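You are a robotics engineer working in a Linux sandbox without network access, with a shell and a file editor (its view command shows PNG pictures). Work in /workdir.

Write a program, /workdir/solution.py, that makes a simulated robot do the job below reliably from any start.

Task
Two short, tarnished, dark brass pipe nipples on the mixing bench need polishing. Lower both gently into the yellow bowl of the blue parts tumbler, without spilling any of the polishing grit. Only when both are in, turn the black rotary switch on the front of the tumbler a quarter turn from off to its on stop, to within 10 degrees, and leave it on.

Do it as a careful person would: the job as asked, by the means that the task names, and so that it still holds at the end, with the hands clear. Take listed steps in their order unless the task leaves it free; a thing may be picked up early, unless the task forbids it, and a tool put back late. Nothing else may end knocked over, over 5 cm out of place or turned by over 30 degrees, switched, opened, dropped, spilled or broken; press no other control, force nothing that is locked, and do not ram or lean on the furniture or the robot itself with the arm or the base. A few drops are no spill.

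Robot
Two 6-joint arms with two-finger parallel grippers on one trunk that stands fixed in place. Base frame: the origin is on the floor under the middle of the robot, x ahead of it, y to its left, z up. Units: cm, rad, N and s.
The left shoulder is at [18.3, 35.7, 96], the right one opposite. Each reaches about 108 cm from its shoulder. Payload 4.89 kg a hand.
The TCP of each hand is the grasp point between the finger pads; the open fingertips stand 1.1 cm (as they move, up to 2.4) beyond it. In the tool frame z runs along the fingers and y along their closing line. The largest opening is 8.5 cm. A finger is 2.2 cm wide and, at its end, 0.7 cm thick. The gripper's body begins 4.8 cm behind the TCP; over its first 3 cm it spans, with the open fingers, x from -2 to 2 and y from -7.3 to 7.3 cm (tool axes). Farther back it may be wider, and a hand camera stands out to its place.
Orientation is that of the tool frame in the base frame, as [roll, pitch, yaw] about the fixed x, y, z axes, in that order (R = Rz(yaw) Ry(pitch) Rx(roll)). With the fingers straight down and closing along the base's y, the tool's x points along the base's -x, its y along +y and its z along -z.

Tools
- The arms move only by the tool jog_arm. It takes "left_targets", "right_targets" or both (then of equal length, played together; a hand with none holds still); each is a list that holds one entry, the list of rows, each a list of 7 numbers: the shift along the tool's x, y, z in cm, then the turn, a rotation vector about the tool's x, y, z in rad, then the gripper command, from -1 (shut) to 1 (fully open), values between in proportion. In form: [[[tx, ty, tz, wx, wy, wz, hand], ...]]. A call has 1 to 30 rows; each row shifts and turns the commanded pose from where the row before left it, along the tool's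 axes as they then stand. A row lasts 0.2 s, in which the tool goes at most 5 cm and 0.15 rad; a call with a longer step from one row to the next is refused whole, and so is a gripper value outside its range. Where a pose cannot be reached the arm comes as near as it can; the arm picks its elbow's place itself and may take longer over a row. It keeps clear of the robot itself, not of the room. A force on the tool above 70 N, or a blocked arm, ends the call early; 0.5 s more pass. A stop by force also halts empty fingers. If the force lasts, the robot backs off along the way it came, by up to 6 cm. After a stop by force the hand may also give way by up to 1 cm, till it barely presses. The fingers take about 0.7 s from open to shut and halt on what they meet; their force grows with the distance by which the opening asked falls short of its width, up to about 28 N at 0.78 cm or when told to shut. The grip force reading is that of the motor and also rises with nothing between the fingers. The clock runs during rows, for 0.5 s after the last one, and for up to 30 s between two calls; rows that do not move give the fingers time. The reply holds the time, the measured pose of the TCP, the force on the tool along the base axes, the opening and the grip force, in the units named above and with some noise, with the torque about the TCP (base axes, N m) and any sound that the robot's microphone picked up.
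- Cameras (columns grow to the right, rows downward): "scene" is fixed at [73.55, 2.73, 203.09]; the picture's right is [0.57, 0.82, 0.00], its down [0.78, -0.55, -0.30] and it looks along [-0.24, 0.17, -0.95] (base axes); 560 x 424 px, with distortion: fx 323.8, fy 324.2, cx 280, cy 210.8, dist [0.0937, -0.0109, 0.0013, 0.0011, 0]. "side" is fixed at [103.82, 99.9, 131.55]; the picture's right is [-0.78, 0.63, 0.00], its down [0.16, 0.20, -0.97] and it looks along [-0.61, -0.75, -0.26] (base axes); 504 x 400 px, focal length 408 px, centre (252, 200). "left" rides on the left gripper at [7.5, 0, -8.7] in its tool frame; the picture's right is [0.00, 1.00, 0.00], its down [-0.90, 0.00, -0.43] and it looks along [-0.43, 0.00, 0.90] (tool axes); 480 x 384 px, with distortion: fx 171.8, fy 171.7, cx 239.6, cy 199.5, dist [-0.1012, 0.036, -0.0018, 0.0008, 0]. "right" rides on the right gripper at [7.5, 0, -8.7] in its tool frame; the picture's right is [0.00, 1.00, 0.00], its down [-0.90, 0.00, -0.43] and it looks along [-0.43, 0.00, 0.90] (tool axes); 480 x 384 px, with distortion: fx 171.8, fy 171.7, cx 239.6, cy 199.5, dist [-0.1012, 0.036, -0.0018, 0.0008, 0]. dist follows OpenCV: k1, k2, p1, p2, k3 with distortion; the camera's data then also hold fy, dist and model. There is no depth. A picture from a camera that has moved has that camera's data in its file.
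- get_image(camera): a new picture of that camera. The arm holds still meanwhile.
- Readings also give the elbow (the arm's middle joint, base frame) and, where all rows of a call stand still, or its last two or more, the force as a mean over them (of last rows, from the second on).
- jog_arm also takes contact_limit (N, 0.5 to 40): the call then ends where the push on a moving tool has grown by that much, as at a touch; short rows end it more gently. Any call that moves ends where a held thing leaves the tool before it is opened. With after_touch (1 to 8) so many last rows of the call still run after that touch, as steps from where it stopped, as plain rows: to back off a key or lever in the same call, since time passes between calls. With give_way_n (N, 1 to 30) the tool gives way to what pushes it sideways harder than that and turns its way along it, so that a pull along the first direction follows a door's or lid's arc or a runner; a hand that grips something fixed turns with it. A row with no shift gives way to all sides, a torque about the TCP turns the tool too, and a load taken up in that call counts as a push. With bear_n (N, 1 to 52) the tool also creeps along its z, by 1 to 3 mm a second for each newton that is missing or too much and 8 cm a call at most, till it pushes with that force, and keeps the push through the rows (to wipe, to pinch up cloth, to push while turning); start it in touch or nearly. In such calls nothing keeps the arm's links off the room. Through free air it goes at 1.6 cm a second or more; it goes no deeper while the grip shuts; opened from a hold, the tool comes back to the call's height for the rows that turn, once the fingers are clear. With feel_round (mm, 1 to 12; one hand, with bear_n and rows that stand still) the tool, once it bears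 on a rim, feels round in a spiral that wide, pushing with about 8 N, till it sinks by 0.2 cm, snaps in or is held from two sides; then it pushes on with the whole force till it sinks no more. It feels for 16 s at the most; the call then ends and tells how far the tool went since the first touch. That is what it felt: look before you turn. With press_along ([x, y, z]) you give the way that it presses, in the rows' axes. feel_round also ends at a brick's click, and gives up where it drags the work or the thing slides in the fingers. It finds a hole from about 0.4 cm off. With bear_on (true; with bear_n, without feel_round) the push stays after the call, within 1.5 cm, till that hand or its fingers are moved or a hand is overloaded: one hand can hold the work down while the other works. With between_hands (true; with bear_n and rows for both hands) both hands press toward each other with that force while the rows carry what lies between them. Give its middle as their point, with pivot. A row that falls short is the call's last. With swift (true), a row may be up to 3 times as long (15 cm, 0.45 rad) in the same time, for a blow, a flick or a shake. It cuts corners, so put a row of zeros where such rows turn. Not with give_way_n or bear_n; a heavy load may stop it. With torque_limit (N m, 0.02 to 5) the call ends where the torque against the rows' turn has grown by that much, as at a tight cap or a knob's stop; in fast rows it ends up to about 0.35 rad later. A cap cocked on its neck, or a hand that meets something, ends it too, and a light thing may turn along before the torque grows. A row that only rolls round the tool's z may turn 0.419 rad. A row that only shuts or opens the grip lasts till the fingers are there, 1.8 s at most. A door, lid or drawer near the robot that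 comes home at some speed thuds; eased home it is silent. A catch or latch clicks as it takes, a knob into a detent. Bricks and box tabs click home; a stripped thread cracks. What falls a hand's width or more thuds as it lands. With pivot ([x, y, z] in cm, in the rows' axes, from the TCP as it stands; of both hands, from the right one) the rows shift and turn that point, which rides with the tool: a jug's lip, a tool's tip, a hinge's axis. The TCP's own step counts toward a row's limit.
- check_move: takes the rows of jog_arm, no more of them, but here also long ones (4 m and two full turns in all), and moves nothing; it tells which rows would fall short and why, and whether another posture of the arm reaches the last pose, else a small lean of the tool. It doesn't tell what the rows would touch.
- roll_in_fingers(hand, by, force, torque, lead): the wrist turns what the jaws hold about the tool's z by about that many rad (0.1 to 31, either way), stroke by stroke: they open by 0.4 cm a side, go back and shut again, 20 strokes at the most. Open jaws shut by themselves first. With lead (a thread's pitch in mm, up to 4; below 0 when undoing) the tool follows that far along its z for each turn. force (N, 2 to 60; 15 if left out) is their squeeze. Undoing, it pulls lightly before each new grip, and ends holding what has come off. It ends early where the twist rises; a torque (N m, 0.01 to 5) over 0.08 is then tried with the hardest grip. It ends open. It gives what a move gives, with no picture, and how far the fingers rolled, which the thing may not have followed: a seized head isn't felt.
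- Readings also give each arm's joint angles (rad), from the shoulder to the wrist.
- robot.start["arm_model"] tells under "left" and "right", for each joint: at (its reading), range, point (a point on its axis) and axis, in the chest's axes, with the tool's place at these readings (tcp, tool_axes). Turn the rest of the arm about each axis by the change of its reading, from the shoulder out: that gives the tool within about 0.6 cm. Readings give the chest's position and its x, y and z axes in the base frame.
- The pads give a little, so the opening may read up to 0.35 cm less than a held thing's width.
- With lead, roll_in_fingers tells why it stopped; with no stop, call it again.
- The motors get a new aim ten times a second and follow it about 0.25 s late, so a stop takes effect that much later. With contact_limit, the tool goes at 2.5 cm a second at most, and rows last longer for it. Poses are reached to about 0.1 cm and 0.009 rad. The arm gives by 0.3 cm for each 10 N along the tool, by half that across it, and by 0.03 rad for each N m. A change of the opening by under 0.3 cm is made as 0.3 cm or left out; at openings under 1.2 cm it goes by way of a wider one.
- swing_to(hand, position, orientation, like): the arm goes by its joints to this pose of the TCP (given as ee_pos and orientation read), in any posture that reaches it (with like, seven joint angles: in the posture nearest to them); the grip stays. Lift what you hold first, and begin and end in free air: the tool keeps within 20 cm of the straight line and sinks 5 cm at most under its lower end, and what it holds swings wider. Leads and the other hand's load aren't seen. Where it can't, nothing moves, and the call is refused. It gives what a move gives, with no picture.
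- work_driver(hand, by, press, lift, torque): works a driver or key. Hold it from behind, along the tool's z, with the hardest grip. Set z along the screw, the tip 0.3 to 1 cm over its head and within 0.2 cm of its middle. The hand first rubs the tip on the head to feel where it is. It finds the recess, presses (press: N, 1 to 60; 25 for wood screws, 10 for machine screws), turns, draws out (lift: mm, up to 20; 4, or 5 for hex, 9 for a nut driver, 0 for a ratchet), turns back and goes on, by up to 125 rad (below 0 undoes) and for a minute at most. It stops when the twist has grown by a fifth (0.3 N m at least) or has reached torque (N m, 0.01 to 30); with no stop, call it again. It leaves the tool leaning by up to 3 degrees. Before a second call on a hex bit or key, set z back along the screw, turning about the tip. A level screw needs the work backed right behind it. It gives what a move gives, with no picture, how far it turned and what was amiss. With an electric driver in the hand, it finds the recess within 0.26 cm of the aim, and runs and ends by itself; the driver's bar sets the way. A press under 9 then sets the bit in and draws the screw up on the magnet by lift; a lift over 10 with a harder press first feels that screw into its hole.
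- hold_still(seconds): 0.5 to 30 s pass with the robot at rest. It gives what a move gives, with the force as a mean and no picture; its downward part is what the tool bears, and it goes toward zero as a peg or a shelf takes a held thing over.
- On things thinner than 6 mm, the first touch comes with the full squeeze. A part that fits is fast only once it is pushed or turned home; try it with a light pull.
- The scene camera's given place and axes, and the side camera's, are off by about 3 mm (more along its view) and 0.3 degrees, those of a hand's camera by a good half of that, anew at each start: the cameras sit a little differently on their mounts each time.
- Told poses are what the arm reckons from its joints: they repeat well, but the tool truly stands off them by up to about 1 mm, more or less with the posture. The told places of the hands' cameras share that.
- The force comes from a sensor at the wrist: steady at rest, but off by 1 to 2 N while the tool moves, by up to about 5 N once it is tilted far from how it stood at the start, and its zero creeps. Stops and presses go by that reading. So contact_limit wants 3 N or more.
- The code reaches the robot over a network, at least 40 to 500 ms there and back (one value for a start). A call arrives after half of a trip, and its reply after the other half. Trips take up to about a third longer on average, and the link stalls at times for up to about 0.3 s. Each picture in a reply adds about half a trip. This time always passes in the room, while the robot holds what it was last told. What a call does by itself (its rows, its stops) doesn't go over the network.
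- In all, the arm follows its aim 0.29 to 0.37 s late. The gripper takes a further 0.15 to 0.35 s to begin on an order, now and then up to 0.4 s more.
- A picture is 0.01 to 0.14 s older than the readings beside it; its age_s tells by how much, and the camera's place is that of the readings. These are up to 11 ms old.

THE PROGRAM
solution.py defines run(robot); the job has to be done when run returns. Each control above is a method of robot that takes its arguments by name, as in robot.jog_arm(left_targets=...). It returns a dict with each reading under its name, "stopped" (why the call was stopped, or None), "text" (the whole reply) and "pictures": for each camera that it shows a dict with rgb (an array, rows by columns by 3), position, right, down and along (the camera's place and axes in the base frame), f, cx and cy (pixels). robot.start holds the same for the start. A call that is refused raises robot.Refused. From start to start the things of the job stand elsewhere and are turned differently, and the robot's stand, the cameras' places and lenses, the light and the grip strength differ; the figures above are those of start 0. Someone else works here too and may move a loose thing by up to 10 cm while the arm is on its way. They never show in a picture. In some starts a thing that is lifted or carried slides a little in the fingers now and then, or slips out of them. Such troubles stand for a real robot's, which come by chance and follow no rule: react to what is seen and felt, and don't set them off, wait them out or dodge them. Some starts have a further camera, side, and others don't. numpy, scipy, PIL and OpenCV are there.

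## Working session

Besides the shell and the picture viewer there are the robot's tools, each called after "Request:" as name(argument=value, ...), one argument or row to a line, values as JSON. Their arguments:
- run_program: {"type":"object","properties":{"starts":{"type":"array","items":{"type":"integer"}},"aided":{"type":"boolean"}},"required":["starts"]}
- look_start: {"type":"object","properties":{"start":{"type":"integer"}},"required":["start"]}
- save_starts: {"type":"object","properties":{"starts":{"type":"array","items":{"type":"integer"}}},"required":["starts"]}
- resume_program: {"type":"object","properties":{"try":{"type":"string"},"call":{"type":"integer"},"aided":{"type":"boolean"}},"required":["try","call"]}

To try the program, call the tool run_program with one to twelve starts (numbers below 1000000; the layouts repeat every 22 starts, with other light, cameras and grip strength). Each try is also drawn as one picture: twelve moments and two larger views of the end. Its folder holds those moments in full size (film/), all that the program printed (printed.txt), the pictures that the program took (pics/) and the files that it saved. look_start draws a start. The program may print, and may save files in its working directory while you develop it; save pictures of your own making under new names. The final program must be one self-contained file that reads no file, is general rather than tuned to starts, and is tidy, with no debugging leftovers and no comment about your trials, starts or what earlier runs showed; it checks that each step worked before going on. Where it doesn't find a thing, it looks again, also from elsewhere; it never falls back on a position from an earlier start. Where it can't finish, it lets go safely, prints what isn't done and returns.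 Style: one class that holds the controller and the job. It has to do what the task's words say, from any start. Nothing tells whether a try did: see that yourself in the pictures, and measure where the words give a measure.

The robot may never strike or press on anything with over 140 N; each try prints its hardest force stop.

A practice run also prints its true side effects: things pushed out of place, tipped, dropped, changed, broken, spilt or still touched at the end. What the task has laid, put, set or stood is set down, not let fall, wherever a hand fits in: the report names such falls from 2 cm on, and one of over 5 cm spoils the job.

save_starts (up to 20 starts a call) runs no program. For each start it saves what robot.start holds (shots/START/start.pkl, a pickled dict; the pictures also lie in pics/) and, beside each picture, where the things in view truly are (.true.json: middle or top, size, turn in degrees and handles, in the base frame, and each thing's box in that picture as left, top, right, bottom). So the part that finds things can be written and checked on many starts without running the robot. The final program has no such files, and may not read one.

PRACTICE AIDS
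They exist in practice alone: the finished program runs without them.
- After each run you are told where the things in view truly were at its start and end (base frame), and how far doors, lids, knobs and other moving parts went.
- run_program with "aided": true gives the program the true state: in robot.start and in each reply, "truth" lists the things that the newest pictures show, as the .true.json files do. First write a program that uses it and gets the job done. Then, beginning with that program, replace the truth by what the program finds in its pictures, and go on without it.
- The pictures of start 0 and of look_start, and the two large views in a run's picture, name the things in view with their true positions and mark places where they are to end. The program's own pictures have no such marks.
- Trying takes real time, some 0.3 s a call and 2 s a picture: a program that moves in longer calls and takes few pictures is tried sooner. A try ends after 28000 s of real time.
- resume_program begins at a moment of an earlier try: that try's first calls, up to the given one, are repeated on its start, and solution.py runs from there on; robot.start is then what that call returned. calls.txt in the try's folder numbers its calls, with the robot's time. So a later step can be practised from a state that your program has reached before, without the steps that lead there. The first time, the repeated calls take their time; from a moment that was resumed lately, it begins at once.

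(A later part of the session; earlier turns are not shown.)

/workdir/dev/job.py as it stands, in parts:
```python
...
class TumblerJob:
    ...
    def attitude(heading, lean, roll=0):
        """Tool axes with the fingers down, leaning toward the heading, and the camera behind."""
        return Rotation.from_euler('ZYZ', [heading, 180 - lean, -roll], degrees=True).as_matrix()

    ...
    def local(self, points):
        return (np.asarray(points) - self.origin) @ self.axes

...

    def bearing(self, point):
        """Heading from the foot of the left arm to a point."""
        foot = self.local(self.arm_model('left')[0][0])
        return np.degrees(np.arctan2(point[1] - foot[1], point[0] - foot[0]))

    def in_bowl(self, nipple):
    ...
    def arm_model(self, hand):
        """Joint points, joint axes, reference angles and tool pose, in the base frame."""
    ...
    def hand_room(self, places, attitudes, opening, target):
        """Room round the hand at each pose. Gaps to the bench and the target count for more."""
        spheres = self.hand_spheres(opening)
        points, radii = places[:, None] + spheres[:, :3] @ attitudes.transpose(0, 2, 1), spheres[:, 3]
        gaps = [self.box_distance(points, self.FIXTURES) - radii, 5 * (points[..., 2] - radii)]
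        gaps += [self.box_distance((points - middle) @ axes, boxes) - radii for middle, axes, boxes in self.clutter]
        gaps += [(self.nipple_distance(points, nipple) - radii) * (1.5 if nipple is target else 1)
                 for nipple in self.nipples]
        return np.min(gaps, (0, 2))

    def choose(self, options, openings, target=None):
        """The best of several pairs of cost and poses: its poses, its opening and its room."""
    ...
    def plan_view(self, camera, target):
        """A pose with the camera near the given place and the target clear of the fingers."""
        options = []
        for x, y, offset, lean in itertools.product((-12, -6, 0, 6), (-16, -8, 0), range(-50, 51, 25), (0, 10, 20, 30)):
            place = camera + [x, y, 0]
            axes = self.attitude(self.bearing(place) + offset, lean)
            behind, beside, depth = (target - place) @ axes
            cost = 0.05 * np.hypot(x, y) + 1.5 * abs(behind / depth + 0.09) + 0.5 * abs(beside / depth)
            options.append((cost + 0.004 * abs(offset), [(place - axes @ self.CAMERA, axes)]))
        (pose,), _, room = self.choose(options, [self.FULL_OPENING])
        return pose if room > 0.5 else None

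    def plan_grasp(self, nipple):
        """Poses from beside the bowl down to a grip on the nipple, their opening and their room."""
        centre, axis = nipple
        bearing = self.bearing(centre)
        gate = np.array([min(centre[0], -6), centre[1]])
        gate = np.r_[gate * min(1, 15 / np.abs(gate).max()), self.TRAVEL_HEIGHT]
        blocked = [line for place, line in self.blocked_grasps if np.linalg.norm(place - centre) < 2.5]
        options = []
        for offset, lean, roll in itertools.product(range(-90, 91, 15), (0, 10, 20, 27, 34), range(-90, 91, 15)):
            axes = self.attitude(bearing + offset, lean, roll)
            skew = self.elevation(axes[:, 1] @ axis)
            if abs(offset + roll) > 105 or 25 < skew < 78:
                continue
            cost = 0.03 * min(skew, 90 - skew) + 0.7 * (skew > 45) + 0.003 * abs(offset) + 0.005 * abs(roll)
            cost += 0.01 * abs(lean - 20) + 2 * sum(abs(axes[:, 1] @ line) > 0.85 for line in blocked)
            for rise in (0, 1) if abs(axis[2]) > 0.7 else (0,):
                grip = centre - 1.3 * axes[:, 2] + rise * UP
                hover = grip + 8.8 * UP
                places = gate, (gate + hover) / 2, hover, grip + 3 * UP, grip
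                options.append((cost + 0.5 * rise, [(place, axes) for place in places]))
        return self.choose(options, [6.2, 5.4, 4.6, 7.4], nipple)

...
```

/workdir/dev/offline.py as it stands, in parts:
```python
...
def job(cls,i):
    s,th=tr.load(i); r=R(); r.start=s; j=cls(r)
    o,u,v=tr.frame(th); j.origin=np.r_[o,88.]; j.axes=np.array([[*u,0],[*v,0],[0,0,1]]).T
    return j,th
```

```bash
cd /workdir; sed -n 330,767p dev/job.py
```

```text
    def look(self, camera='left'):
        """A picture, its tones (log yellowness, greenness, lightness) and where it is clear of the fingers."""
        picture = self.robot.get_image(camera=camera)['pictures'][camera]
        return self.developed(picture, self.opening if camera == 'left' else None)

    @staticmethod
    def developed(picture, opening):
        red, green, blue = cv2.split(np.log(cv2.GaussianBlur(picture['rgb'].astype(np.float32), (0, 0), 0.7) + 4))
        clear = np.ones_like(red)
        if opening is not None:
            gap = int(6.5 * opening)
            clear[220:] = 0
            clear[:300, 240 - gap:240 + gap] = 1
        return dict(picture, tones=np.dstack([green - blue, green - red, green]), clear=clear)

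    def lens(self, view):
        """Place of a view's camera, and rows of its right, down and along."""
        axes = np.array([view['right'], view['down'], view['along']]) @ self.axes
        return self.local(view['position']) + self.mount_error @ axes, axes

    def pixels(self, view, points):
        """Columns and rows at which a view shows the points."""
        camera, axes = self.lens(view)
        x, y, depth = np.moveaxis(((points - camera) @ axes.T).astype(np.float32), -1, 0)
        x, y = (np.clip(side / np.maximum(depth, 1e-3), -2, 2) for side in (x, y))
        k1, k2, p1, p2, k3 = map(float, view.get('dist', np.zeros(5)))
        square = x * x + y * y
        gain = 1 + square * (k1 + square * (k2 + square * k3)) + 2 * (p1 * y + p2 * x)
        return (float(view['cx']) + float(view['f']) * (x * gain + p2 * square),
                float(view['cy']) + float(view.get('fy', view['f'])) * (y * gain + p1 * square))

    def sample(self, view, image, points):
        """Values of a view's image at a 2-D array of points; zero outside the picture."""
        return cv2.remap(image, *self.pixels(view, points), cv2.INTER_LINEAR)

    def silhouette(self, view, points):
        """Mask of the pixels that a convex body with these corners fills."""
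        corners = np.column_stack(self.pixels(view, points)).round().astype(np.int32)
        return cv2.fillConvexPoly(np.zeros(view['clear'].shape, np.uint8), cv2.convexHull(corners), 1) > 0

    @staticmethod
    def ramp(values, threshold, width):
        return np.clip((values - threshold) / width, -1, 1).astype(np.float32)

    def tumbler_maps(self, view):
        """How well each pixel fits the bowl, the housing and a label, from -1 to 1."""
        yellow, green, light = cv2.split(view['tones'] - np.median(view['tones'], (0, 1)))
        warmth = yellow - green
        relief = cv2.morphologyEx(light, cv2.MORPH_TOPHAT, np.ones((17, 17)))
        label = np.minimum(self.ramp(relief, 0.3, 0.3), self.ramp(warmth, -0.35, 0.3))
        maps = np.dstack([self.ramp(warmth, 0.42, 0.15), self.ramp(-warmth, 0.4, 0.2), label])
        return view['clear'][..., None] * maps

    def nipple_maps(self, view):
        """How well each pixel fits a nipple's olive side, brass end and dark bore, from -1 to 1."""
        yellow, green, light = cv2.split(view['tones'] - self.bench_tone)
        outline = self.rounded_square(9.0, 3.0)
        bowl = self.silhouette(view, np.vstack([outline + 10 * UP, outline + self.RIM_HEIGHT * UP]))
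        brassy, dark = self.ramp(yellow, 0.22, 0.12), self.ramp(-light, 0.35, 0.25)
        side = np.minimum.reduce([brassy, dark, self.ramp(green, np.where(bowl, -0.14, -0.22), 0.06)])
        end = np.maximum(np.minimum(brassy, self.ramp(green, -0.45, 0.1)), self.ramp(light, 0.6, 0.2))
        bore = np.minimum(self.ramp(yellow, 0.1, 0.2), dark)
        trust = np.where(bowl, 0, 0.7).astype(np.float32)
        return view['clear'][..., None] * np.dstack([side, np.minimum(end, trust), np.minimum(bore, trust)])

    # ---- Shapes: rows of place, outward normal times area, and the map that should fit there

    @staticmethod
    def patch(corner, side, other_side, pitch, kind):
        sides = np.array([side, other_side], float)
        counts = np.ceil(np.linalg.norm(sides, axis=1) / pitch).astype(int)
        return [np.r_[corner + (np.array(cell) + 0.5) / counts @ sides, np.cross(*sides) / counts.prod(), kind]
                for cell in np.ndindex(*counts)]

    def prism(self, outline, low, high, pitch, kind):
        return [row for a, b in zip(outline, np.roll(outline, -1, 0))
                for row in self.patch(a + low * UP, b - a, (high - low) * UP, pitch, kind)]

    def rounded_square(self, half, radius):
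        return np.array([(half - radius) * np.sqrt(2) * self.direction(corner) + radius * self.direction(corner + arc)
                         for corner in (45, 135, 225, 315) for arc in (-45, -15, 15, 45)])

    def tumbler_shape(self):
        rim = self.rounded_square(8.5, 3.0)
        rows = self.prism(rim, 11, self.RIM_HEIGHT, 1.5, 0)
        rows += self.prism(self.rounded_square(9.8, 2.0), 1.5, 10, 2.0, 1)
        for a, b in zip(rim, np.roll(rim, -1, 0)):
            for outer, inner in (1, 0.95), (0.95, 0.88), (0.88, 0.75), (0.75, 0):
                across = (outer + inner) / 2 * (b - a)
                rows += self.patch(inner * (a + b) / 2 - across / 2 + self.RIM_HEIGHT * UP,
                                   (outer - inner) * (a + b) / 2, across, (9, 3), 0)
        return np.array(rows)

    def label_shape(self):
        """The name plate and the labels "off" and "on" on the tumbler's front."""
        labels = (-2, 8, 7.1, 8.9), (-4.75, -2.45, 5, 6), (-8.45, -6.15, 5, 6)
        return np.vstack([self.patch([-10, right, low], (high - low) * UP, [0, left - right, 0], 0.3, 2)
                          for right, left, low, high in labels])

    def nipple_shape(self):
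        circle = np.array([self.direction(angle) for angle in range(0, 360, 20)])
        rows = self.prism(1.52 * circle, -2.5, -0.8, 0.9, 0) + self.prism(1.7 * circle, -0.8, 0.8, 0.9, 0)
        rows += self.prism(1.52 * circle, 0.8, 2.5, 0.9, 0)
        for end, radial in itertools.product((-UP, UP), circle):
            rows += [np.r_[1.28 * radial + 2.5 * end, 0.21 * end, 1], np.r_[0.65 * radial + 2.5 * end, 0.19 * end, 2]]
        return np.array(rows)

    def finger_shape(self):
        """The ends of the open fingers in tool axes, with strips of background beside them."""
        inner, tip = self.FULL_OPENING / 2, 0.87
        finger = np.vstack([self.patch([-1.1, inner, tip], [0, 0, -2], [2.2, 0, 0], 0.15, 0),
                            self.patch([1.1, inner, tip], [0, 0, -0.6], [0, 0.7, 0], 0.15, 0),
                            self.patch([-1.1, inner, tip], [2.2, 0, 0], [0, 0, 0.6], 0.15, 1),
                            self.patch([-1.1, inner, tip], [-0.6, 0, 0], [0, 0, -2], 0.15, 1),
                            self.patch([1.1, inner, tip], [0, 0.7, 0], [0, 0, 0.6], 0.15, 1)])
        return np.vstack([finger, finger * [1, -1, 1, 1, -1, 1, 1]])

    def pointer_shape(self):
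        """The knob's white bar, pointing up from its middle, with the black face on both sides."""
        return np.vstack([self.patch([0, right, 0.15], 0.95 * UP, [0, 0.3, 0], 0.08, kind)
                          for right, kind in ((-0.45, 0), (-0.15, 1), (0.15, 0))])

    # ---- Finding things

    def evidence(self, shape, views, maps, centres, turns):
        """For each view and pose: the fit summed over the solid angle of the shape, and that angle."""
        points = centres[:, None] + shape[:, :3] @ turns.transpose(0, 2, 1)
        normals = shape[:, 3:6] @ turns.transpose(0, 2, 1)
        sums, angles = [], []
        for view, image in zip(views, maps):
            rays = self.lens(view)[0] - points
            filled = np.maximum((normals * rays).sum(-1), 0) / (rays * rays).sum(-1) ** 1.5
            values = self.sample(view, image, points)[:, np.arange(len(shape)), shape[:, 6].astype(int)]
            sums.append((filled * values).sum(1))
            angles.append(filled.sum(1) + 1e-9)
        return np.array(sums), np.array(angles)

    def fit(self, shape, views, maps, centre, turn, spread):
        """The pose near a given one at which a shape fits best, and each view's mean fit there.

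        The spread gives the first steps of the search along and round the three axes. A view in
        which the shape is hidden counts for little.
        """
        chance = np.random.default_rng(0)
        for scale in np.geomspace(1, 0.04, 30):
            steps = np.vstack([np.zeros(6), chance.normal(size=(40, 6)) * spread * scale])
            centres = centre + steps[:, :3]
            turns = Rotation.from_rotvec(steps[:, 3:], degrees=True).as_matrix() @ turn
            sums, angles = self.evidence(shape, views, maps, centres, turns)
            best = np.argmax((np.maximum(sums, 0) + 0.02 * (sums + angles)).sum(0))
            centre, turn = centres[best], turns[best]
        return centre, turn, np.maximum(sums[:, best] / angles[:, best], 0)

    def spot_tumbler(self, view):
        """Set the frame roughly from one view, with the front toward the arm; True if it shows the bowl."""
        maps = self.tumbler_maps(view)
        plane = self.grid(np.arange(35, 121), np.arange(-60, 81), self.BENCH_HEIGHT + 14)
        warm = np.maximum(self.sample(view, maps, plane)[..., 0], 0)
        match = cv2.blur(warm, (13, 13)) - cv2.blur(warm, (33, 33))
        spot = plane[np.unravel_index(np.argmax(match), match.shape)] - 14 * UP
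        fits = [self.fit(self.tumbler_shape(), [view], [maps], spot, self.turn('z', heading), [2, 2, 0, 0, 0, 10])
                for heading in (0, 30, 60)]
        centre, turn, quality = max(fits, key=lambda fit: fit[2][0])
        sides = [turn @ self.turn('z', quarter) for quarter in (0, 90, 180, 270)]
        self.move_frame(centre, max(sides, key=lambda axes: axes[:, 0] @ self.direction(self.bearing(centre))))
        return quality[0] > 0.4

    def refine_tumbler(self, views, spread):
        """Correct the frame from several views; True if they show the tumbler and its labels."""
        maps = [self.tumbler_maps(view) for view in views]
        shift, turn, body = self.fit(self.tumbler_shape(), views, maps, np.zeros(3), np.eye(3),
                                     spread * np.array([1, 1, 1, 0, 0, 2]))
        shift, turn, labels = self.fit(self.label_shape(), views, maps, shift, turn, [0.3, 0.3, 0.3, 0, 0, 0])
        self.move_frame(shift, turn)
        return body.max() > 0.6 and labels.max() > 0.1

    def calibrate(self, views):
        """Measure how the camera sits on its mount from the fingers, and the colour of the bench."""
        light = np.max([view['tones'][..., 2] for view in views], 0)
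        background = self.ramp(light, np.median(light[:220]) - 0.55, 0.35)
        place, axes = self.tool()
        seen, _, quality = self.fit(self.finger_shape(), views[-1:], [np.dstack([-background, background])],
                                    place, axes, [0.3, 0.3, 0.3, 0, 0, 0])
        if quality[0] > 0.4:
            self.mount_error = self.lens(views[-1])[1] @ (place - seen)
        bench = self.grid(np.arange(-38, -14), np.arange(-19, 26), 0.0)
        tones = [self.sample(view, view['tones'], bench)[self.sample(view, view['clear'], bench) > 0.99]
                 for view in views]
        self.bench_tone = np.median(np.vstack(tones), 0)

    def find_box(self, views, size, height, headings, boxes):
        """Add a thing to the clutter where the views agree on a level rectangle, its top edge."""
        pitch = 0.25
        plane = self.grid(np.arange(-50, 22, pitch), np.arange(-26, 66, pitch), height)
        edges, count = [], 0
        for view in views:
            light = self.sample(view, view['tones'], plane)[..., 2]
            clear = cv2.erode(self.sample(view, view['clear'], plane), np.ones((5, 5))) > 0.99
            slope = cv2.Sobel(light, -1, 1, 0) + 1j * cv2.Sobel(light, -1, 0, 1)
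            edges.append(clear * slope ** 2 / (np.abs(slope) ** 2 + 0.16))
            count = count + clear
        agreement = (np.abs(sum(edges)) ** 2 - (np.abs(edges) ** 2).sum(0)) / np.maximum(count * (count - 1), 2)
        agreement = cv2.GaussianBlur(np.clip(agreement, -0.3, 0.3), (0, 0), 0.8)
        for middle, axes, taken in [(np.zeros(3), np.eye(3), self.FIXTURES[:1] * 1.2)] + self.clutter:
            agreement[self.box_distance((plane - middle) @ axes, taken) < 1.5] = -0.05
        matches = []
        for heading in headings:
            corners = cv2.boxPoints(((90, 90), np.array(size[::-1]) / pitch, -heading)).round().astype(np.int32)
            outline = cv2.polylines(np.zeros((181, 181), np.float32), [corners], True, 1)
            match = cv2.filter2D(agreement, -1, outline / outline.sum(), borderType=cv2.BORDER_CONSTANT)
            cell = np.unravel_index(np.argmax(match), match.shape)
            matches.append((match[cell], plane[cell] - height * UP, self.turn('z', heading)))
        quality, middle, axes = max(matches, key=lambda match: match[0])
        if quality > 0.07:
            self.clutter.append((middle, axes, boxes))
        return quality

    def settled(self, centre, axis):
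        """A nipple that stands or lies on the bench, set exactly on it; any other as it is."""
        if abs(axis[2]) > 0.9 and centre[2] < 3.4:
            return np.r_[centre[:2], 2.5], UP
        if abs(axis[2]) < 0.3 and centre[2] < 2.3:
            return np.r_[centre[:2], 1.7], self.direction(np.degrees(np.arctan2(axis[1], axis[0])))
        return centre, axis

    def find_nipples(self, views):
        """Up to two nipples, standing or lying, on which at least two views agree."""
        maps = [self.nipple_maps(view) for view in views]
        shape = self.nipple_shape()
        space = np.vstack([self.grid(np.arange(-46, 22), np.arange(-26, 60), z) for z in (2.0, 5, 8, 13.5)])
        possible = (np.abs(space[..., :2]).max(-1) < 7) == (space[..., 2] > 10)
        turns = np.array([np.eye(3)] + [self.attitude(heading, 90) for heading in range(0, 180, 30)])
        found = []
        for _ in range(2):
            votes = possible * sum(self.sample(view, cv2.GaussianBlur(np.maximum(image[..., 0], 0), (0, 0), 3), space)
                                   for view, image in zip(views, maps))
            fits = []
            for _ in range(4):
                spot = space[np.unravel_index(np.argmax(votes), votes.shape)]
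                votes[np.linalg.norm(space - spot, axis=-1) < 4] = 0
                sums, _ = self.evidence(shape, views, maps, np.tile(spot, (len(turns), 1)), turns)
                for turn in turns[[0, 1 + np.argmax(np.maximum(sums, 0).sum(0)[1:])]]:
                    fits.append(self.fit(shape, views, maps, spot, turn, [0.7, 0.7, 0.7, 12, 12, 12]))
            centre, turn, quality = max(fits, key=lambda fit: np.sort(fit[2]).sum())
            self.dbg.append((centre, turn[:, 2], quality))
            if np.sort(quality)[-2] < 0.2:
                break
            found.append(self.settled(centre, turn[:, 2]))
            for view, image in zip(views, maps):
                covered = self.silhouette(view, centre + 1.1 * shape[:, :3] @ turn.T)
                image[covered] = np.minimum(image[covered], 0)
        return found
    dbg = []

    def nipple_shift(self, nipple):
        """How far beside its expected place a close picture shows the nipple; None if it is gone."""
        view = self.look()
        centre, axis = nipple
        turn = Rotation.align_vectors([axis], [UP])[0].as_matrix()
        seen, _, quality = self.fit(self.nipple_shape(), [view], [self.nipple_maps(view)], centre, turn,
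                                    [0.5, 0.5, 0, 0, 0, 0])
        self.dbg.append((seen, quality))
        return seen - centre if quality[0] > 0.3 and np.linalg.norm(seen - centre) < 1.5 else None

    def knob_angle(self):
        """How far the knob is turned from off, read from its pointer; None if that is not seen."""
        view = self.look()
        face = self.KNOB - [0.5, 0, 0]
        disc = face + 0.9 * np.roll(self.grid(np.linspace(-1, 1, 25), np.linspace(-0.3, 1, 17), 0), 1, -1)
        light = view['tones'][..., 2].copy()
        dark, bright = np.percentile(self.sample(view, light, disc), [40, 98])
        white = self.ramp(light, 0.4 * dark + 0.6 * bright, 0.4 * (bright - dark) + 0.01)
        fits = [self.fit(self.pointer_shape(), [view], [np.dstack([-white, white])], face, self.turn('x', angle),
                         [0, 0.08, 0.08, 10, 0, 0]) for angle in (-45, 0, 45)]
        seen, turn, quality = max(fits, key=lambda fit: fit[2][0])
        self.dbg.append((seen - face, quality, bright - dark))
        if bright - dark < 0.25 or quality[0] < 0.25:
            return None
        return 45 + np.degrees(np.arctan2(turn[2, 1], turn[1, 1]))

    # ---- The job

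    def find_tumbler(self):
        """Spot the tumbler from the scene camera, or else from the hand, and confirm it from near by."""
        lookouts = [(np.array([42.0, y, 135.0]), self.attitude(heading, 25)) for y, heading in ((45, -15), (15, -25))]
        for lookout in [None] + lookouts:
            if lookout:
                self.move(lookout)
            first = self.look('left' if lookout else 'scene')
            pose = self.spot_tumbler(first) and self.plan_view(*self.OVERVIEW)
            if pose and self.move(pose) and self.refine_tumbler([first, self.look()], 1.0):
                return
            self.origin, self.axes = np.zeros(3), np.eye(3)
        raise RuntimeError('the tumbler was not found')

    def survey(self, shift=np.zeros(3)):
        """Look over the whole bench and into the bowl, and note the nipples and the clutter."""
        self.opening = self.FULL_OPENING
        views = []
        for camera, target in self.SURVEY:
            pose = self.plan_view(camera + shift, target)
            if pose and self.move(pose):
                views.append(self.look())
        if len(views) < 4:
            raise RuntimeError('the hand could not get a view of the bench')
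        if self.bench_tone is None:
            self.calibrate(views)
            if not self.refine_tumbler(views, 0.5):
                raise RuntimeError('the tumbler was not seen from near by')
        self.clutter = []
        self.dbg.append([self.find_box(views, (26, 28.6), 6.2, range(-30, 31, 3), self.SCALE_BODY),
        self.find_box(views, (11.8, 15.8), 7.0, range(-90, 90, 3), self.TIN_WALLS)])
        self.nipples = self.find_nipples(views)

    def pick(self, nipple):
        """Grip a nipple and lift it to beside the bowl; returns it in tool axes, or None on a miss."""
        (gate, _, hover, _, grip), self.opening, room = self.plan_grasp(nipple)
        self.dbg.append(('grasp', room, self.opening, grip[1][:, 2], grip[1][:, 1]))
        centre, axis = nipple
        shift = self.nipple_shift(nipple) if room > -1 and self.move(gate, hover) else None
        if shift is None:
            return None
        hover, grip, centre = self.shifted(hover, shift), self.shifted(grip, shift), centre + shift
        arrived = self.move(hover, grip, contact_limit=5) or self.tool()[0][2] < grip[0][2] + 0.4
        shift = self.nipple_shift((centre, axis))
        if shift is None:
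            return None
        if np.linalg.norm(shift) > 0.5:
            arrived = arrived and self.move(self.shifted(grip, shift), step=0.5, contact_limit=5)
        width = self.opening
        if arrived:
            self.set_opening(0)
        if not self.holds():
            self.blocked_grasps.append((centre, grip[1][:, 1]))
            self.set_opening(width)
            return None
        self.lifted_from = place, axes = self.tool()
        self.nipples = [other for other in self.nipples if other is not nipple]
        self.move(hover, gate, step=3)
        held_axis = axis @ axes
        if abs(held_axis[1]) < 0.7:
            held_axis[1] = 0
        held = (centre + shift - place) @ axes * [1, 0, 1], held_axis / np.linalg.norm(held_axis)
        return held if self.holds() else None

    def lower_into_bowl(self, held):
        """Lower the held nipple till it meets the grit and let go; True if that came about."""
        opening = self.state['left_opening'] + 1.4
        for _ in range(3):
            (over, near, down), room = self.plan_release(held, opening)
            self.dbg.append(('release', room, down[0]))
            if room < -0.5 or not self.move(over, step=3):
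                return False
            if self.move(near, step=1.5, contact_limit=4):
                self.move(self.shifted(down, -1.5 * UP), step=0.25, contact_limit=3)
            if not self.holds():
                return False
            place, axes = self.tool()
            if place[2] < down[0][2] + 1.8:
                self.set_opening(opening)
                return self.move(self.shifted(near, UP), over, step=1.5)
            self.nipples.append((down[0] + axes @ held[0], UP))
            self.move(over, step=1.5)
        return False

    def let_go(self):
        """Set a nipple that is still held back where it was, and draw the hand up."""
        if self.holds():
            self.rise()
            place, axes = self.lifted_from
            self.move((np.r_[min(place[0], -6), place[1], self.TRAVEL_HEIGHT], axes), (place + 8 * UP, axes), step=2)
            self.move((place - UP, axes), step=0.4, contact_limit=3)
            self.set_opening(self.state['left_opening'] + 1.4)
        self.rise()

    def load_bowl(self):
        """Bring nipples into the bowl one by one, till a survey shows both there."""
        lowered = 0
        shifts = itertools.cycle(np.array([[4, 6, 4], [-4, -6, -3], [6, -4, 0]]))
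        shift = np.zeros(3)
        for _ in range(12):
            self.survey(shift)
            outside = [nipple for nipple in self.nipples if not self.in_bowl(nipple)]
            inside = len(self.nipples) - len(outside)
            if inside == 2 or (lowered >= 2 and inside and not outside and shift.any()):
                return
            held = outside and self.pick(min(outside, key=self.order))
            if held and self.lower_into_bowl(held):
                lowered += 1
            shift = np.zeros(3) if outside else next(shifts)
            self.let_go()
        raise RuntimeError('a nipple could not be found or brought into the bowl')

    def order(self, nipple):
        """Nipples that gave less trouble come first, and of those the nearer."""
        return sum(np.linalg.norm(place - nipple[0]) < 2.5 for place, _ in self.blocked_grasps), nipple[0][0]

    def switch_on(self):
        """Turn the knob in strokes, the last one a little beyond its stop, and read its pointer."""
        lookout = self.knob_pose(0, 7)
        self.opening = 4.6
        if not self.move(self.knob_pose(0, 21), lookout):
            raise RuntimeError('the hand could not get to the switch')
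        angle = self.knob_angle() or 0
        for _ in range(6):
            before = angle
            half = np.clip(102 - angle, 20, 48) / 2
            self.move(self.knob_pose(-half, 4))
            if self.move(self.knob_pose(-half), step=0.6, contact_limit=6):
                self.set_opening(0)
                self.move(*[self.knob_pose(roll) for roll in np.linspace(-half, half, 13)[1:]])
                self.dbg.append(('turn', self.state['left_contact_force'], self.state['left_torque']))
                self.set_opening(4.6)
            place, axes = self.tool()
            self.move((place - 4 * axes[:, 2], axes), lookout, step=1.5)
            angle = self.knob_angle() or before
            self.dbg.append(('angle', angle))
            if angle > 80 and angle - before < 2 * half - 4:
                return
        raise RuntimeError('the switch did not reach its on stop')

    def run(self):
        try:
            place, axes = self.tool('right')
            self.move((self.PARKING, axes), hand='right')
            self.find_tumbler()
            for step in self.load_bowl, self.switch_on:
                step()
                self.undone.pop(0)
            print('Done: both nipples are in the bowl and the tumbler is on.')
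        except (RuntimeError, self.robot.Refused) as reason:
            print(f'Not done: {" and ".join(self.undone)}, because {reason}.')
        self.let_go()


def run(robot):
    TumblerJob(robot).run()
```

```bash
cd /workdir/dev; cat logwrap.py data.py offline.py t12.py t7.py t2.py; cat ../summ.py ../mont.py
```

```text
import json
np.set_printoptions(precision=2, suppress=True, linewidth=200)
class Logged(TumblerJob):
    log = []
    tag = 'start'
    def flush(self):
        for d in self.dbg: print('  ', *d, file=open('dbg.txt', 'a'))
        self.dbg.clear()
    def note(self, *a):
        self.flush(); print(self.state['clock'], *a, file=open('dbg.txt', 'a'))
    def look(self, camera='left'):
        import inspect
        r = self.robot.get_image(camera=camera)
        self.log.append(dict(tag=inspect.stack()[1].function, camera=camera, truth=r.get('truth', []), tool=[a.tolist() for a in self.tool()], opening=self.opening, origin=self.origin.tolist(), axes=self.axes.tolist(), joints=[self.state['left_joint angles'], self.state['right_joint angles']], clock=self.state['clock']))
        json.dump(self.log, open('log.json', 'w'), default=lambda a: np.asarray(a).tolist())
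        return self.developed(r['pictures'][camera], self.opening if camera == 'left' else None)
    def move(self, *p, **k):
        ok = super().move(*p, **k)
        if not ok: self.note('not arrived', self.state['stopped'], self.tool()[0], p[-1][0], self.state['left_opening'])
        return ok
    def survey(self, *a):
        super().survey(*a); self.note('survey', self.nipples, [(c[0], round(np.degrees(np.arctan2(c[1][1, 0], c[1][0, 0])))) for c in self.clutter], self.mount_error)
    def pick(self, n):
        r = super().pick(n); self.note('pick', r, self.state['left_opening']); return r
    def lower_into_bowl(self, h):
        r = super().lower_into_bowl(h); self.note('lowered', r); return r
def run(robot):
    j = Logged(robot)
    try: j.run()
    finally: j.note('end')
import sys; sys.path.insert(0,'/workdir'); sys.path.insert(0,'/workdir/dev')
import json,glob,numpy as np
from PIL import Image
np.set_printoptions(precision=2, suppress=True, linewidth=180)
def pic(base):
    d=json.load(open(base+'.json')); d['rgb']=np.array(Image.open(base+'.png').convert('RGB')); d['file']=base+'.png'; return d
def run(folder):
    L=json.load(open(folder+'/log.json'))
    fs=sorted(f[:-4] for f in glob.glob(folder+'/pics/*.png') if not f.split('/')[-1].startswith('000'))
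    assert len(fs)==len(L),(len(fs),len(L))
    for l,f in zip(L,fs): l['base']=f
    return L
def runs(): return sorted(f[:-9] for f in glob.glob('/workdir/runs/*/log.json'))
from scipy.spatial.transform import Rotation
def nipples(l):
    out=[]
    for t in l['truth']:
        if t['name']=='tarnished nipple':
            ax=Rotation.from_euler('ZY',[t['yaw'],t['tilt']],degrees=True).apply([0,0,1])
            out.append(((np.array(t['centre'])-l['origin'])@np.array(l['axes']), ax@np.array(l['axes'])))
    return out
def lcam(l):
    from cam import Cam
    d=pic(l['base']); A=np.array(l['axes']); d['position']=(np.array(d['position'])-l['origin'])@A
    for k in ('right','down','along'): d[k]=np.array(d[k])@A
    return Cam(d)
import pickle
class R: pass
def rjob(cls,folder):
    L=run(folder); k=int(folder.split('start')[-1])
    r=R(); r.start=pickle.load(open(f'/workdir/shots/{k%22}/start.pkl','rb'))
    j=cls(r); j.origin=np.array(L[-1]['origin']); j.axes=np.array(L[-1]['axes'])
    return j,L
def view(j,l): return j.developed(pic(l['base']), l['opening'] if l['camera']=='left' else None)
import sys; sys.path.insert(0,'/workdir'); sys.path.insert(0,'/workdir/dev')
import numpy as np, tr
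np.set_printoptions(precision=2, suppress=True, linewidth=180)
class R: pass
def job(cls,i):
    s,th=tr.load(i); r=R(); r.start=s; j=cls(r)
    o,u,v=tr.frame(th); j.origin=np.r_[o,88.]; j.axes=np.array([[*u,0],[*v,0],[0,0,1]]).T
    return j,th
from offline import *
from job import *
import time
for i in (0,5,8,17,18):
    j,th=job(TumblerJob,i)
    j.state=dict(j.state); 
    j.state['right_ee_pos']=[30,-27,137]; j.state['right_joint angles']=[0.066,-0.36,0,1.225,0.866,1.571,0.066]
    t=time.time(); out=[]
    for c,g in [j.OVERVIEW,*j.SURVEY]:
        p=j.plan_view(c,g)
        out.append(None if p is None else (*(p[0]+p[1]@j.CAMERA)[:2].round().astype(int).tolist(), int(round(np.degrees(np.arctan2(p[1][1,1],p[1][0,1]))-90)), int(round(np.degrees(np.arcsin(-p[1][2,0]))))))
    print(i,out,round(time.time()-t,1))
    j.clutter=[(np.array([-5.3,43,0]),np.eye(3),j.SCALE_BODY)]
    for c in ((-2.5,25),(5,25),(-12,25.3),(8,18),(0,15),(-15,-5),(-40,-18)):
        n=(np.array([*c,2.5]),UP); j.nipples=[n]; t=time.time()
        P,w,room=j.plan_grasp(n); A=P[-1][1]
        print('   ',c,w,round(room,2),'z',A[:,2],'y',A[:,1],P[-1][0][2].round(1),round(time.time()-t,1))
from data import *
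from see import *
import time,sys
E=[]
def views(j,ls,off):
    out=[]
    for l in ls:
        v=view(j,l); v['position']=np.array(v['position'])+j.axes@np.array(l['tool'][1])@off; out.append(v)
    return out
def truth(ls):
    T=[]
    for l in ls:
        for n in nipples(l):
            if all(np.linalg.norm(n[0]-m[0])>1 for m in T): T.append(n)
    return T
if __name__=='__main__':
  for r in runs():
    j,L=rjob(See,r)
    S=[l for l in L[:10] if l['tag'] in('front','survey')]
    off,q=j.mount_error(views(j,S,np.zeros(3)),tuple(map(np.array,S[-1]['tool'])))
    j.measure_bench_tone(views(j,S,off))
    for ls in (S[1:],[l for l in L if l['tag']=='final']):
        if not ls: continue
        t=time.time(); F=j.find_nipples(views(j,ls,off),3); T=truth(ls); txt=''
        for c,a,q in F:
            n=min(T,key=lambda n:np.linalg.norm(n[0]-c))
            txt+=' | %s %2.0f q%.1f/%d'%((c-n[0]).round(1) if np.linalg.norm(c-n[0])<3 else 'X'+str(c.round()),np.degrees(np.arccos(min(1,abs(a@n[1])))),q.sum(),(q>.4).sum())
        print(r[-2:],txt,round(time.time()-t,1))
    E.append(off)
  print(np.mean(E,0),np.std(E,0))
from offline import *
from see import *
import time,sys
for i in tr.ids():
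    j,th=job(See,i); O,A=j.origin,j.axes; j.origin,j.axes=np.zeros(3),np.eye(3)
    v=j.developed(j.robot.start['pictures']['scene']); m=j.tumbler_maps(v); sh=j.tumbler_shape()
    t=time.time()
    G=np.stack(np.meshgrid(np.arange(20,121,2.),np.arange(-80,81,2.),[102.]),-1)[:,:,0]
    w=cv2.blur(j.sample(v,m[...,0].copy(),G,-1),(7,7)); b=cv2.blur(np.maximum(0,j.sample(v,m[...,1].copy(),G,-1)),(13,13))
    k=np.unravel_index(np.argmax(w),w.shape); c0=G[k]*[1,1,0]+[0,0,88]
    res=[j.fit(sh,[(v,m)],c0,j.turn('z',a),[2,2,4,0,0,12]) for a in (0,45)]
    c,T,q=max(res,key=lambda r:r[2][0])
    yaw=(np.degrees(np.arctan2(T[1,0],T[0,0])-np.arctan2(A[1,0],A[0,0]))+45)%90-45
    print(i,w[k].round(2),b[k].round(2),c-O,round(yaw,1),q,round(time.time()-t,2),len(sh))
import pickle,json,glob,sys,numpy as np
for i in sorted(int(d.split('/')[1]) for d in glob.glob('shots/*')):
    s=pickle.load(open(f'shots/{i}/start.pkl','rb'))
    th={}
    for f in glob.glob(f'shots/{i}/pics/*.true.json'):
        for t in json.load(open(f))['things']:
            th[(t['name'],tuple(t['centre']))]=t
    print(i,list(s['pictures']),'L',s['left_ee_pos'],'R',s['right_ee_pos'],'cam',s['pictures']['scene']['position'],round(s['pictures']['scene']['f']), s['chest position'])
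    for k,t in sorted(th.items()):
        print('    ',t['name'],t['centre'],t.get('size',''),t.get('tilt',''),t.get('axis',''),t.get('pivot',''),t.get('now',''),t.get('shut_open',''))
import sys
from PIL import Image, ImageDraw
def mont(files,out,cols=3,scale=1,crop=None):
    ims=[Image.open(f).convert('RGB') if isinstance(f,str) else Image.fromarray(f) for f in files]
    if crop: ims=[im.crop(crop) for im in ims]
    ims=[im.resize((int(im.width*scale),int(im.height*scale)),Image.LANCZOS) for im in ims]
    w=max(i.width for i in ims);h=max(i.height for i in ims)
    W=Image.new('RGB',(w*cols,h*((len(ims)+cols-1)//cols)))
    for j,im in enumerate(ims):
        if isinstance(files[j],str): ImageDraw.Draw(im).text((3,3),files[j].split('/')[-1],fill=(255,0,255))
        W.paste(im,((j%cols)*w,(j//cols)*h))
    W.save(out)
if __name__=='__main__':
    mont(sys.argv[4:],sys.argv[1],int(sys.argv[2]),float(sys.argv[3]))
```

```bash
cd /workdir/dev; cat > t13.py <<'E'
from offline import *
from job import *
for i in range(22):
    j,th=job(TumblerJob,i)
    print(i,j.origin,round(np.degrees(np.arctan2(j.axes[1,0],j.axes[0,0]))),'foot',j.local(j.arm_model('left')[0][0]),round(j.bearing(np.zeros(3))))
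E
python t13.py; python t12.py
```

```text
0 [ 76.7 -10.3  88. ] -45 foot [-86.98 -13.02   8.  ] 9
1 [ 73.2 -13.8  88. ] -45 foot [-86.97  -8.07   7.99] 5
2 [ 73.2 -13.8  88. ] -45 foot [-86.99  -8.06   7.98] 5
3 [ 76.7 -10.3  88. ] -45 foot [-86.97 -13.     8.01] 9
4 [ 73.2 -13.8  88. ] -45 foot [-86.97  -8.05   7.98] 5
5 [ 73.2 -20.9  88. ] -45 foot [-91.99  -3.04   8.01] 2
6 [ 73.2 -20.9  88. ] -45 foot [-91.97  -3.03   8.01] 2
7 [ 69.7 -10.3  88. ] -45 foot [-82.02  -8.06   8.  ] 6
8 [ 80.3 -13.8  88. ] -45 foot [-92.   -13.07   8.01] 8
9 [ 76.7 -10.3  88. ] -45 foot [-86.97 -13.     8.01] 8
10 [ 73.2 -13.8  88. ] -45 foot [-86.97  -8.05   8.  ] 5
11 [ 76.7 -10.3  88. ] -45 foot [-86.97 -13.01   7.99] 9
12 [ 80.3 -13.8  88. ] -45 foot [-92.02 -13.08   8.  ] 8
13 [ 80.3 -13.8  88. ] -45 foot [-91.99 -13.08   7.99] 8
14 [ 73.2 -13.8  88. ] -45 foot [-86.96  -8.06   7.98] 5
15 [ 73.2 -13.8  88. ] -45 foot [-86.98  -8.07   8.02] 5
16 [ 73.2 -13.8  88. ] -45 foot [-86.97  -8.06   7.99] 5
17 [ 69.6 -17.3  88. ] -45 foot [-86.9   -3.05   8.  ] 2
18 [61.5 37.  88. ] 0 foot [-55.49   5.     8.  ] -5
19 [ 73.2 -13.8  88. ] -45 foot [-86.98  -8.05   8.02] 5
20 [ 69.6 -17.3  88. ] -45 foot [-86.92  -3.04   7.98] 2
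21 [ 76.7 -10.3  88. ] -45 foot [-86.97 -13.     8.  ] 8
0 [(-32, -3, 10, 20), (-27, -14, -1, 0), (-43, -12, 1, 10), (-43, 7, 24, 10), (-43, 26, 42, 0), (-27, 30, 36, 10), (-27, 9, 20, 0), (-20, 20, 26, 20), (-14, 7, 15, 20), (-14, -7, 30, 30)] 0.5
    (-2.5, 25) 6.2 1.31 z [ 0.12  0.32 -0.94] y [-0.99  0.12 -0.09] 3.7 1.0
    (5, 25) 6.2 0.56 z [ 0.44  0.34 -0.83] y [-0.9  0.2 -0.4] 4.6 1.0
    (-12, 25.3) 5.4 1.25 z [ 0.02  0.34 -0.94] y [-1.    0.05 -0.  ] 3.7 1.0
    (8, 18) 6.2 2.03 z [ 0.55 -0.12 -0.83] y [0.21 0.98 0.  ] 3.6 1.0
    (0, 15) 7.4 2.13 z [ 0.25 -0.23 -0.94] y [0.93 0.33 0.17] 3.7 1.0
    (-15, -5) 7.4 2.0 z [ 0.34  0.04 -0.94] y [-0.11  0.99  0.  ] 3.7 1.0
    (-40, -18) 6.2 2.03 z [ 0.34 -0.04 -0.94] y [ 0.11  0.99 -0.  ] 3.7 1.0
5 [(-32, -3, 0, 20), (-27, -14, -10, 0), (-43, -12, -10, 10), (-43, 7, 12, 10), (-43, 26, 31, 0), (-27, 30, 27, 10), (-27, 9, 10, 0), (-20, 20, 18, 20), (-14, 7, -18, 30), (-14, -7, 22, 30)] 0.5
    (-2.5, 25) 5.4 0.94 z [ 0.21  0.4  -0.89] y [-0.96  0.24 -0.12] 3.7 1.1
    (5, 25) 6.2 0.67 z [ 0.48  0.29 -0.83] y [-0.87  0.3  -0.4 ] 4.6 1.0
    (-12, 25.3) 6.2 1.21 z [ 0.08  0.45 -0.89] y [-0.99 -0.05 -0.12] 3.7 1.0
    (8, 18) 6.2 0.37 z [ 0.55  0.12 -0.83] y [-0.21  0.98  0.  ] 4.6 1.0
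    (0, 15) 7.4 1.98 z [ 0.28 -0.19 -0.94] y [0.87 0.46 0.17] 3.7 1.0
    (-15, -5) 7.4 2.39 z [ 0.34 -0.01 -0.94] y [0.03 1.   0.  ] 3.7 1.0
    (-40, -18) 6.2 2.03 z [ 0.33 -0.09 -0.94] y [0.28 0.96 0.  ] 3.7 1.1
8 [(-32, -3, 10, 20), (-27, -14, -1, 0), (-43, -12, 1, 10), (-43, 7, 22, 10), (-43, 26, 39, 0), (-33, 30, 36, 10), (-27, 9, 19, 0), (-20, 12, 19, 20), (-20, 7, 16, 30), (-14, -7, 29, 30)] 0.5
    (-2.5, 25) 6.2 1.05 z [ 0.27  0.36 -0.89] y [-0.96  0.16 -0.23] 3.7 1.1
    (5, 25) 6.2 -inf z [ 0. -0. -1.] y [0.99 0.11 0.  ] 3.8 1.1
    (-12, 25.3) 5.4 1.06 z [ 0.15  0.43 -0.89] y [-0.99  0.1  -0.12] 3.7 1.1
    (8, 18) 6.2 -inf z [ 0. -0. -1.] y [1.   0.04 0.  ] 3.8 1.1
    (0, 15) 4.6 0.83 z [ 0.49 -0.26 -0.83] y [0.47 0.88 0.  ] 3.6 1.0
    (-15, -5) 7.4 2.01 z [ 0.34  0.04 -0.94] y [-0.1   0.99  0.  ] 3.7 1.1
    (-40, -18) 6.2 2.03 z [ 0.34 -0.03 -0.94] y [0.09 1.   0.  ] 3.7 1.2
17 [(-32, -3, 0, 20), (-27, -14, -10, 0), (-43, -12, -12, 10), (-43, 7, 13, 10), (-43, 26, 33, 0), (-27, 30, 29, 0), (-27, 9, 11, 0), (-14, 20, 18, 20), (-14, 7, 8, 20), (-14, -7, 22, 30)] 0.5
    (-2.5, 25) 7.4 1.59 z [ 0.15  0.31 -0.94] y [-0.98 -0.03 -0.17] 3.7 1.1
    (5, 25) 7.4 1.68 z [ 0.39  0.24 -0.89] y [-0.92  0.02 -0.39] 4.7 1.1
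    (-12, 25.3) 5.4 1.1 z [-0.03  0.34 -0.94] y [-1.  -0.1  0. ] 3.7 1.1
    (8, 18) 6.2 2.03 z [ 0.53 -0.17 -0.83] y [0.3  0.95 0.  ] 3.6 1.2
    (0, 15) 7.4 2.23 z [ 0.23 -0.26 -0.94] y [0.88 0.46 0.09] 3.7 1.1
    (-15, -5) 7.4 2.39 z [ 0.34 -0.01 -0.94] y [ 0.03  1.   -0.  ] 3.7 1.1
    (-40, -18) 6.2 2.03 z [ 0.33 -0.1  -0.94] y [0.3  0.95 0.  ] 3.7 1.1
18 [(-32, -3, 6, 20), (-27, -14, -9, 0), (-43, -12, -54, 0), (-43, -1, -26, 0), (-55, 18, -222, 0), (-21, 14, -10, 0), (-27, 9, 8, 0), (-14, 20, -30, 0), (-14, 7, -22, 30), (-14, -7, -16, 20)] 0.5
    (-2.5, 25) 7.4 1.43 z [ 0.14  0.31 -0.94] y [-0.98 -0.07 -0.17] 3.7 1.2
    (5, 25) 7.4 1.68 z [ 0.38  0.25 -0.89] y [-0.92 -0.01 -0.39] 4.7 1.2
    (-12, 25.3) 5.4 1.14 z [ 0.03  0.34 -0.94] y [-1.    0.09  0.  ] 3.7 1.1
    (8, 18) 6.2 0.63 z [ 0.45 -0.03 -0.89] y [0.06 1.   0.  ] 3.7 1.2
    (0, 15) 6.2 0.64 z [ 0.14 -0.1  -0.98] y [0.76 0.65 0.04] 3.8 1.2
    (-15, -5) 6.2 2.03 z [ 0.33 -0.08 -0.94] y [0.24 0.97 0.  ] 3.7 1.2
    (-40, -18) 6.2 2.03 z [-0.15 -0.31 -0.94] y [ 0.9  -0.44  0.  ] 3.7 1.1
```

```bash
cd /workdir/dev; python - <<'E'
s=open('job.py').read()
old=s[s.index("        options = []\n        for x, y, offset, lean in itertools.product((-12"):s.index("    def plan_grasp")]
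new='''        options = []
        for x, y in itertools.product((-12, -6, 0, 6, 12), (-16, -8, 0)):
            place = camera + [x, y, 0]
            if np.linalg.norm((place - self.foot())[:2]) < 25:
                continue
            for offset, lean in itertools.product(range(-50, 51, 25), (-10, 0, 10, 20, 30)):
                axes = self.attitude(self.bearing(place) + offset, lean)
                behind, beside, depth = (target - place) @ axes
                cost = 0.05 * np.hypot(x, y) + 1.5 * abs(behind / depth + 0.09) + 0.5 * abs(beside / depth)
                options.append((cost + 0.006 * abs(offset), [(place - axes @ self.CAMERA, axes)]))
        if options:
            (pose,), _, room = self.choose(options, [self.FULL_OPENING])
            if room > 0.5:
                return pose
        return None

'''
s=s.replace(old,new)
s=s.replace('''    def bearing(self, point):
        """Heading from the foot of the left arm to a point."""
        foot = self.local(self.arm_model('left')[0][0])
        return np.degrees(np.arctan2(point[1] - foot[1], point[0] - foot[0]))
''','''    def foot(self):
        return self.local(self.arm_model('left')[0][0])

    def bearing(self, point):
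        """Heading from the foot of the left arm to a point."""
        x, y, _ = point - self.foot()
        return np.degrees(np.arctan2(y, x))
''')
s=s.replace("(1.5 if nipple is target else 1)","(2 if nipple is target else 1)")
open('job.py','w').write(s)
E
python t12.py
```

```text
0 [(-32, -3, 10, 20), (-27, -14, -1, 0), (-43, -12, 1, 10), (-43, 7, 24, 10), (-43, 26, 42, 0), (-27, 30, 36, 10), (-27, 9, 20, 0), (-20, 20, 26, 20), (-14, 7, 15, 20), (-14, -7, 5, 30)] 0.8
    (-2.5, 25) 5.4 1.36 z [ 0.12  0.32 -0.94] y [-0.99  0.12 -0.09] 3.7 1.1
    (5, 25) 6.2 0.56 z [ 0.44  0.34 -0.83] y [-0.9  0.2 -0.4] 4.6 1.1
    (-12, 25.3) 5.4 1.25 z [ 0.02  0.34 -0.94] y [-1.    0.05 -0.  ] 3.7 1.0
    (8, 18) 6.2 2.34 z [ 0.55 -0.12 -0.83] y [0.21 0.98 0.  ] 3.6 1.1
    (0, 15) 5.4 1.9 z [ 0.41 -0.38 -0.83] y [0.67 0.74 0.  ] 3.6 1.1
    (-15, -5) 7.4 2.0 z [ 0.34  0.04 -0.94] y [-0.11  0.99  0.  ] 3.7 1.1
    (-40, -18) 6.2 2.7 z [ 0.34 -0.04 -0.94] y [ 0.11  0.99 -0.  ] 3.7 1.1
5 [(-32, -3, 0, 20), (-27, -14, -10, 0), (-43, -12, -10, 10), (-43, 7, 12, 10), (-43, 26, 31, 0), (-27, 30, 27, 10), (-27, 9, 10, 0), (-20, 20, 18, 20), (-14, 7, -18, 30), (-14, -7, 22, 30)] 0.8
    (-2.5, 25) 5.4 0.94 z [ 0.21  0.4  -0.89] y [-0.96  0.24 -0.12] 3.7 1.0
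    (5, 25) 5.4 0.78 z [ 0.48  0.29 -0.83] y [-0.87  0.3  -0.4 ] 4.6 1.1
    (-12, 25.3) 5.4 1.23 z [ 0.08  0.45 -0.89] y [-0.99 -0.05 -0.12] 3.7 1.0
    (8, 18) 6.2 0.37 z [ 0.55  0.12 -0.83] y [-0.21  0.98  0.  ] 4.6 1.1
    (0, 15) 7.4 1.98 z [ 0.28 -0.19 -0.94] y [0.87 0.46 0.17] 3.7 1.0
    (-15, -5) 7.4 2.39 z [ 0.34 -0.01 -0.94] y [0.03 1.   0.  ] 3.7 1.0
    (-40, -18) 6.2 2.7 z [ 0.33 -0.09 -0.94] y [0.28 0.96 0.  ] 3.7 1.0
8 [(-32, -3, 10, 20), (-27, -14, -1, 0), (-43, -12, 1, 10), (-43, 7, 22, 10), (-43, 26, 39, 0), (-33, 30, 36, 10), (-27, 9, 19, 0), (-20, 12, 19, 20), (-20, 7, 16, 30), (-14, -7, 4, 30)] 0.7
    (-2.5, 25) 6.2 1.13 z [ 0.27  0.36 -0.89] y [-0.96  0.16 -0.23] 3.7 1.0
    (5, 25) 6.2 -inf z [ 0. -0. -1.] y [0.99 0.11 0.  ] 3.8 0.9
    (-12, 25.3) 5.4 1.07 z [ 0.15  0.43 -0.89] y [-0.99  0.1  -0.12] 3.7 0.9
    (8, 18) 6.2 -inf z [ 0. -0. -1.] y [1.   0.04 0.  ] 3.8 0.9
    (0, 15) 4.6 1.04 z [ 0.49 -0.26 -0.83] y [0.47 0.88 0.  ] 3.6 0.9
    (-15, -5) 7.4 2.01 z [ 0.34  0.04 -0.94] y [-0.1   0.99  0.  ] 3.7 0.9
    (-40, -18) 6.2 2.7 z [ 0.34 -0.03 -0.94] y [0.09 1.   0.  ] 3.7 0.9
17 [(-32, -3, 0, 20), (-27, -14, -10, 0), (-43, -12, -12, 10), (-43, 7, 13, 10), (-43, 26, 33, 0), (-27, 30, 29, 0), (-27, 9, 11, 0), (-14, 20, 18, 20), (-14, 7, 8, 20), (-14, -7, -3, 20)] 0.7
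    (-2.5, 25) 6.2 1.61 z [ 0.15  0.31 -0.94] y [-0.98 -0.03 -0.17] 3.7 0.9
    (5, 25) 7.4 1.68 z [ 0.39  0.24 -0.89] y [-0.92  0.02 -0.39] 4.7 0.9
    (-12, 25.3) 4.6 1.1 z [-0.03  0.34 -0.94] y [-1.  -0.1  0. ] 3.7 0.9
    (8, 18) 6.2 2.41 z [ 0.53 -0.17 -0.83] y [0.3  0.95 0.  ] 3.6 0.9
    (0, 15) 5.4 1.92 z [ 0.3  -0.34 -0.89] y [0.75 0.67 0.  ] 3.7 1.0
    (-15, -5) 7.4 2.39 z [ 0.34 -0.01 -0.94] y [ 0.03  1.   -0.  ] 3.7 1.0
    (-40, -18) 6.2 2.7 z [ 0.33 -0.1  -0.94] y [0.3  0.95 0.  ] 3.7 1.0
18 [(-26, -3, -15, 10), (-27, -14, -34, 0), (-37, -12, -43, 0), (-31, -1, -14, -10), None, (-15, 14, 13, -10), (-27, 9, 8, 0), (-14, 12, 10, 10), (-14, 7, 3, 20), (-14, -7, -16, 20)] 0.6
    (-2.5, 25) 6.2 1.47 z [ 0.14  0.31 -0.94] y [-0.98 -0.07 -0.17] 3.7 1.0
    (5, 25) 7.4 1.68 z [ 0.38  0.25 -0.89] y [-0.92 -0.01 -0.39] 4.7 1.1
    (-12, 25.3) 5.4 1.14 z [ 0.03  0.34 -0.94] y [-1.    0.09  0.  ] 3.7 1.1
    (8, 18) 6.2 0.63 z [ 0.45 -0.03 -0.89] y [0.06 1.   0.  ] 3.7 1.1
    (0, 15) 6.2 0.64 z [ 0.14 -0.1  -0.98] y [0.76 0.65 0.04] 3.8 1.1
    (-15, -5) 6.2 2.07 z [ 0.33 -0.08 -0.94] y [0.24 0.97 0.  ] 3.7 1.1
    (-40, -18) 6.2 2.7 z [-0.15 -0.31 -0.94] y [ 0.9  -0.44  0.  ] 3.7 1.1
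```

```bash
cd /workdir; cat dev/job.py dev/logwrap.py > solution.py; python -c "import solution"
```

```text
(no output)
```

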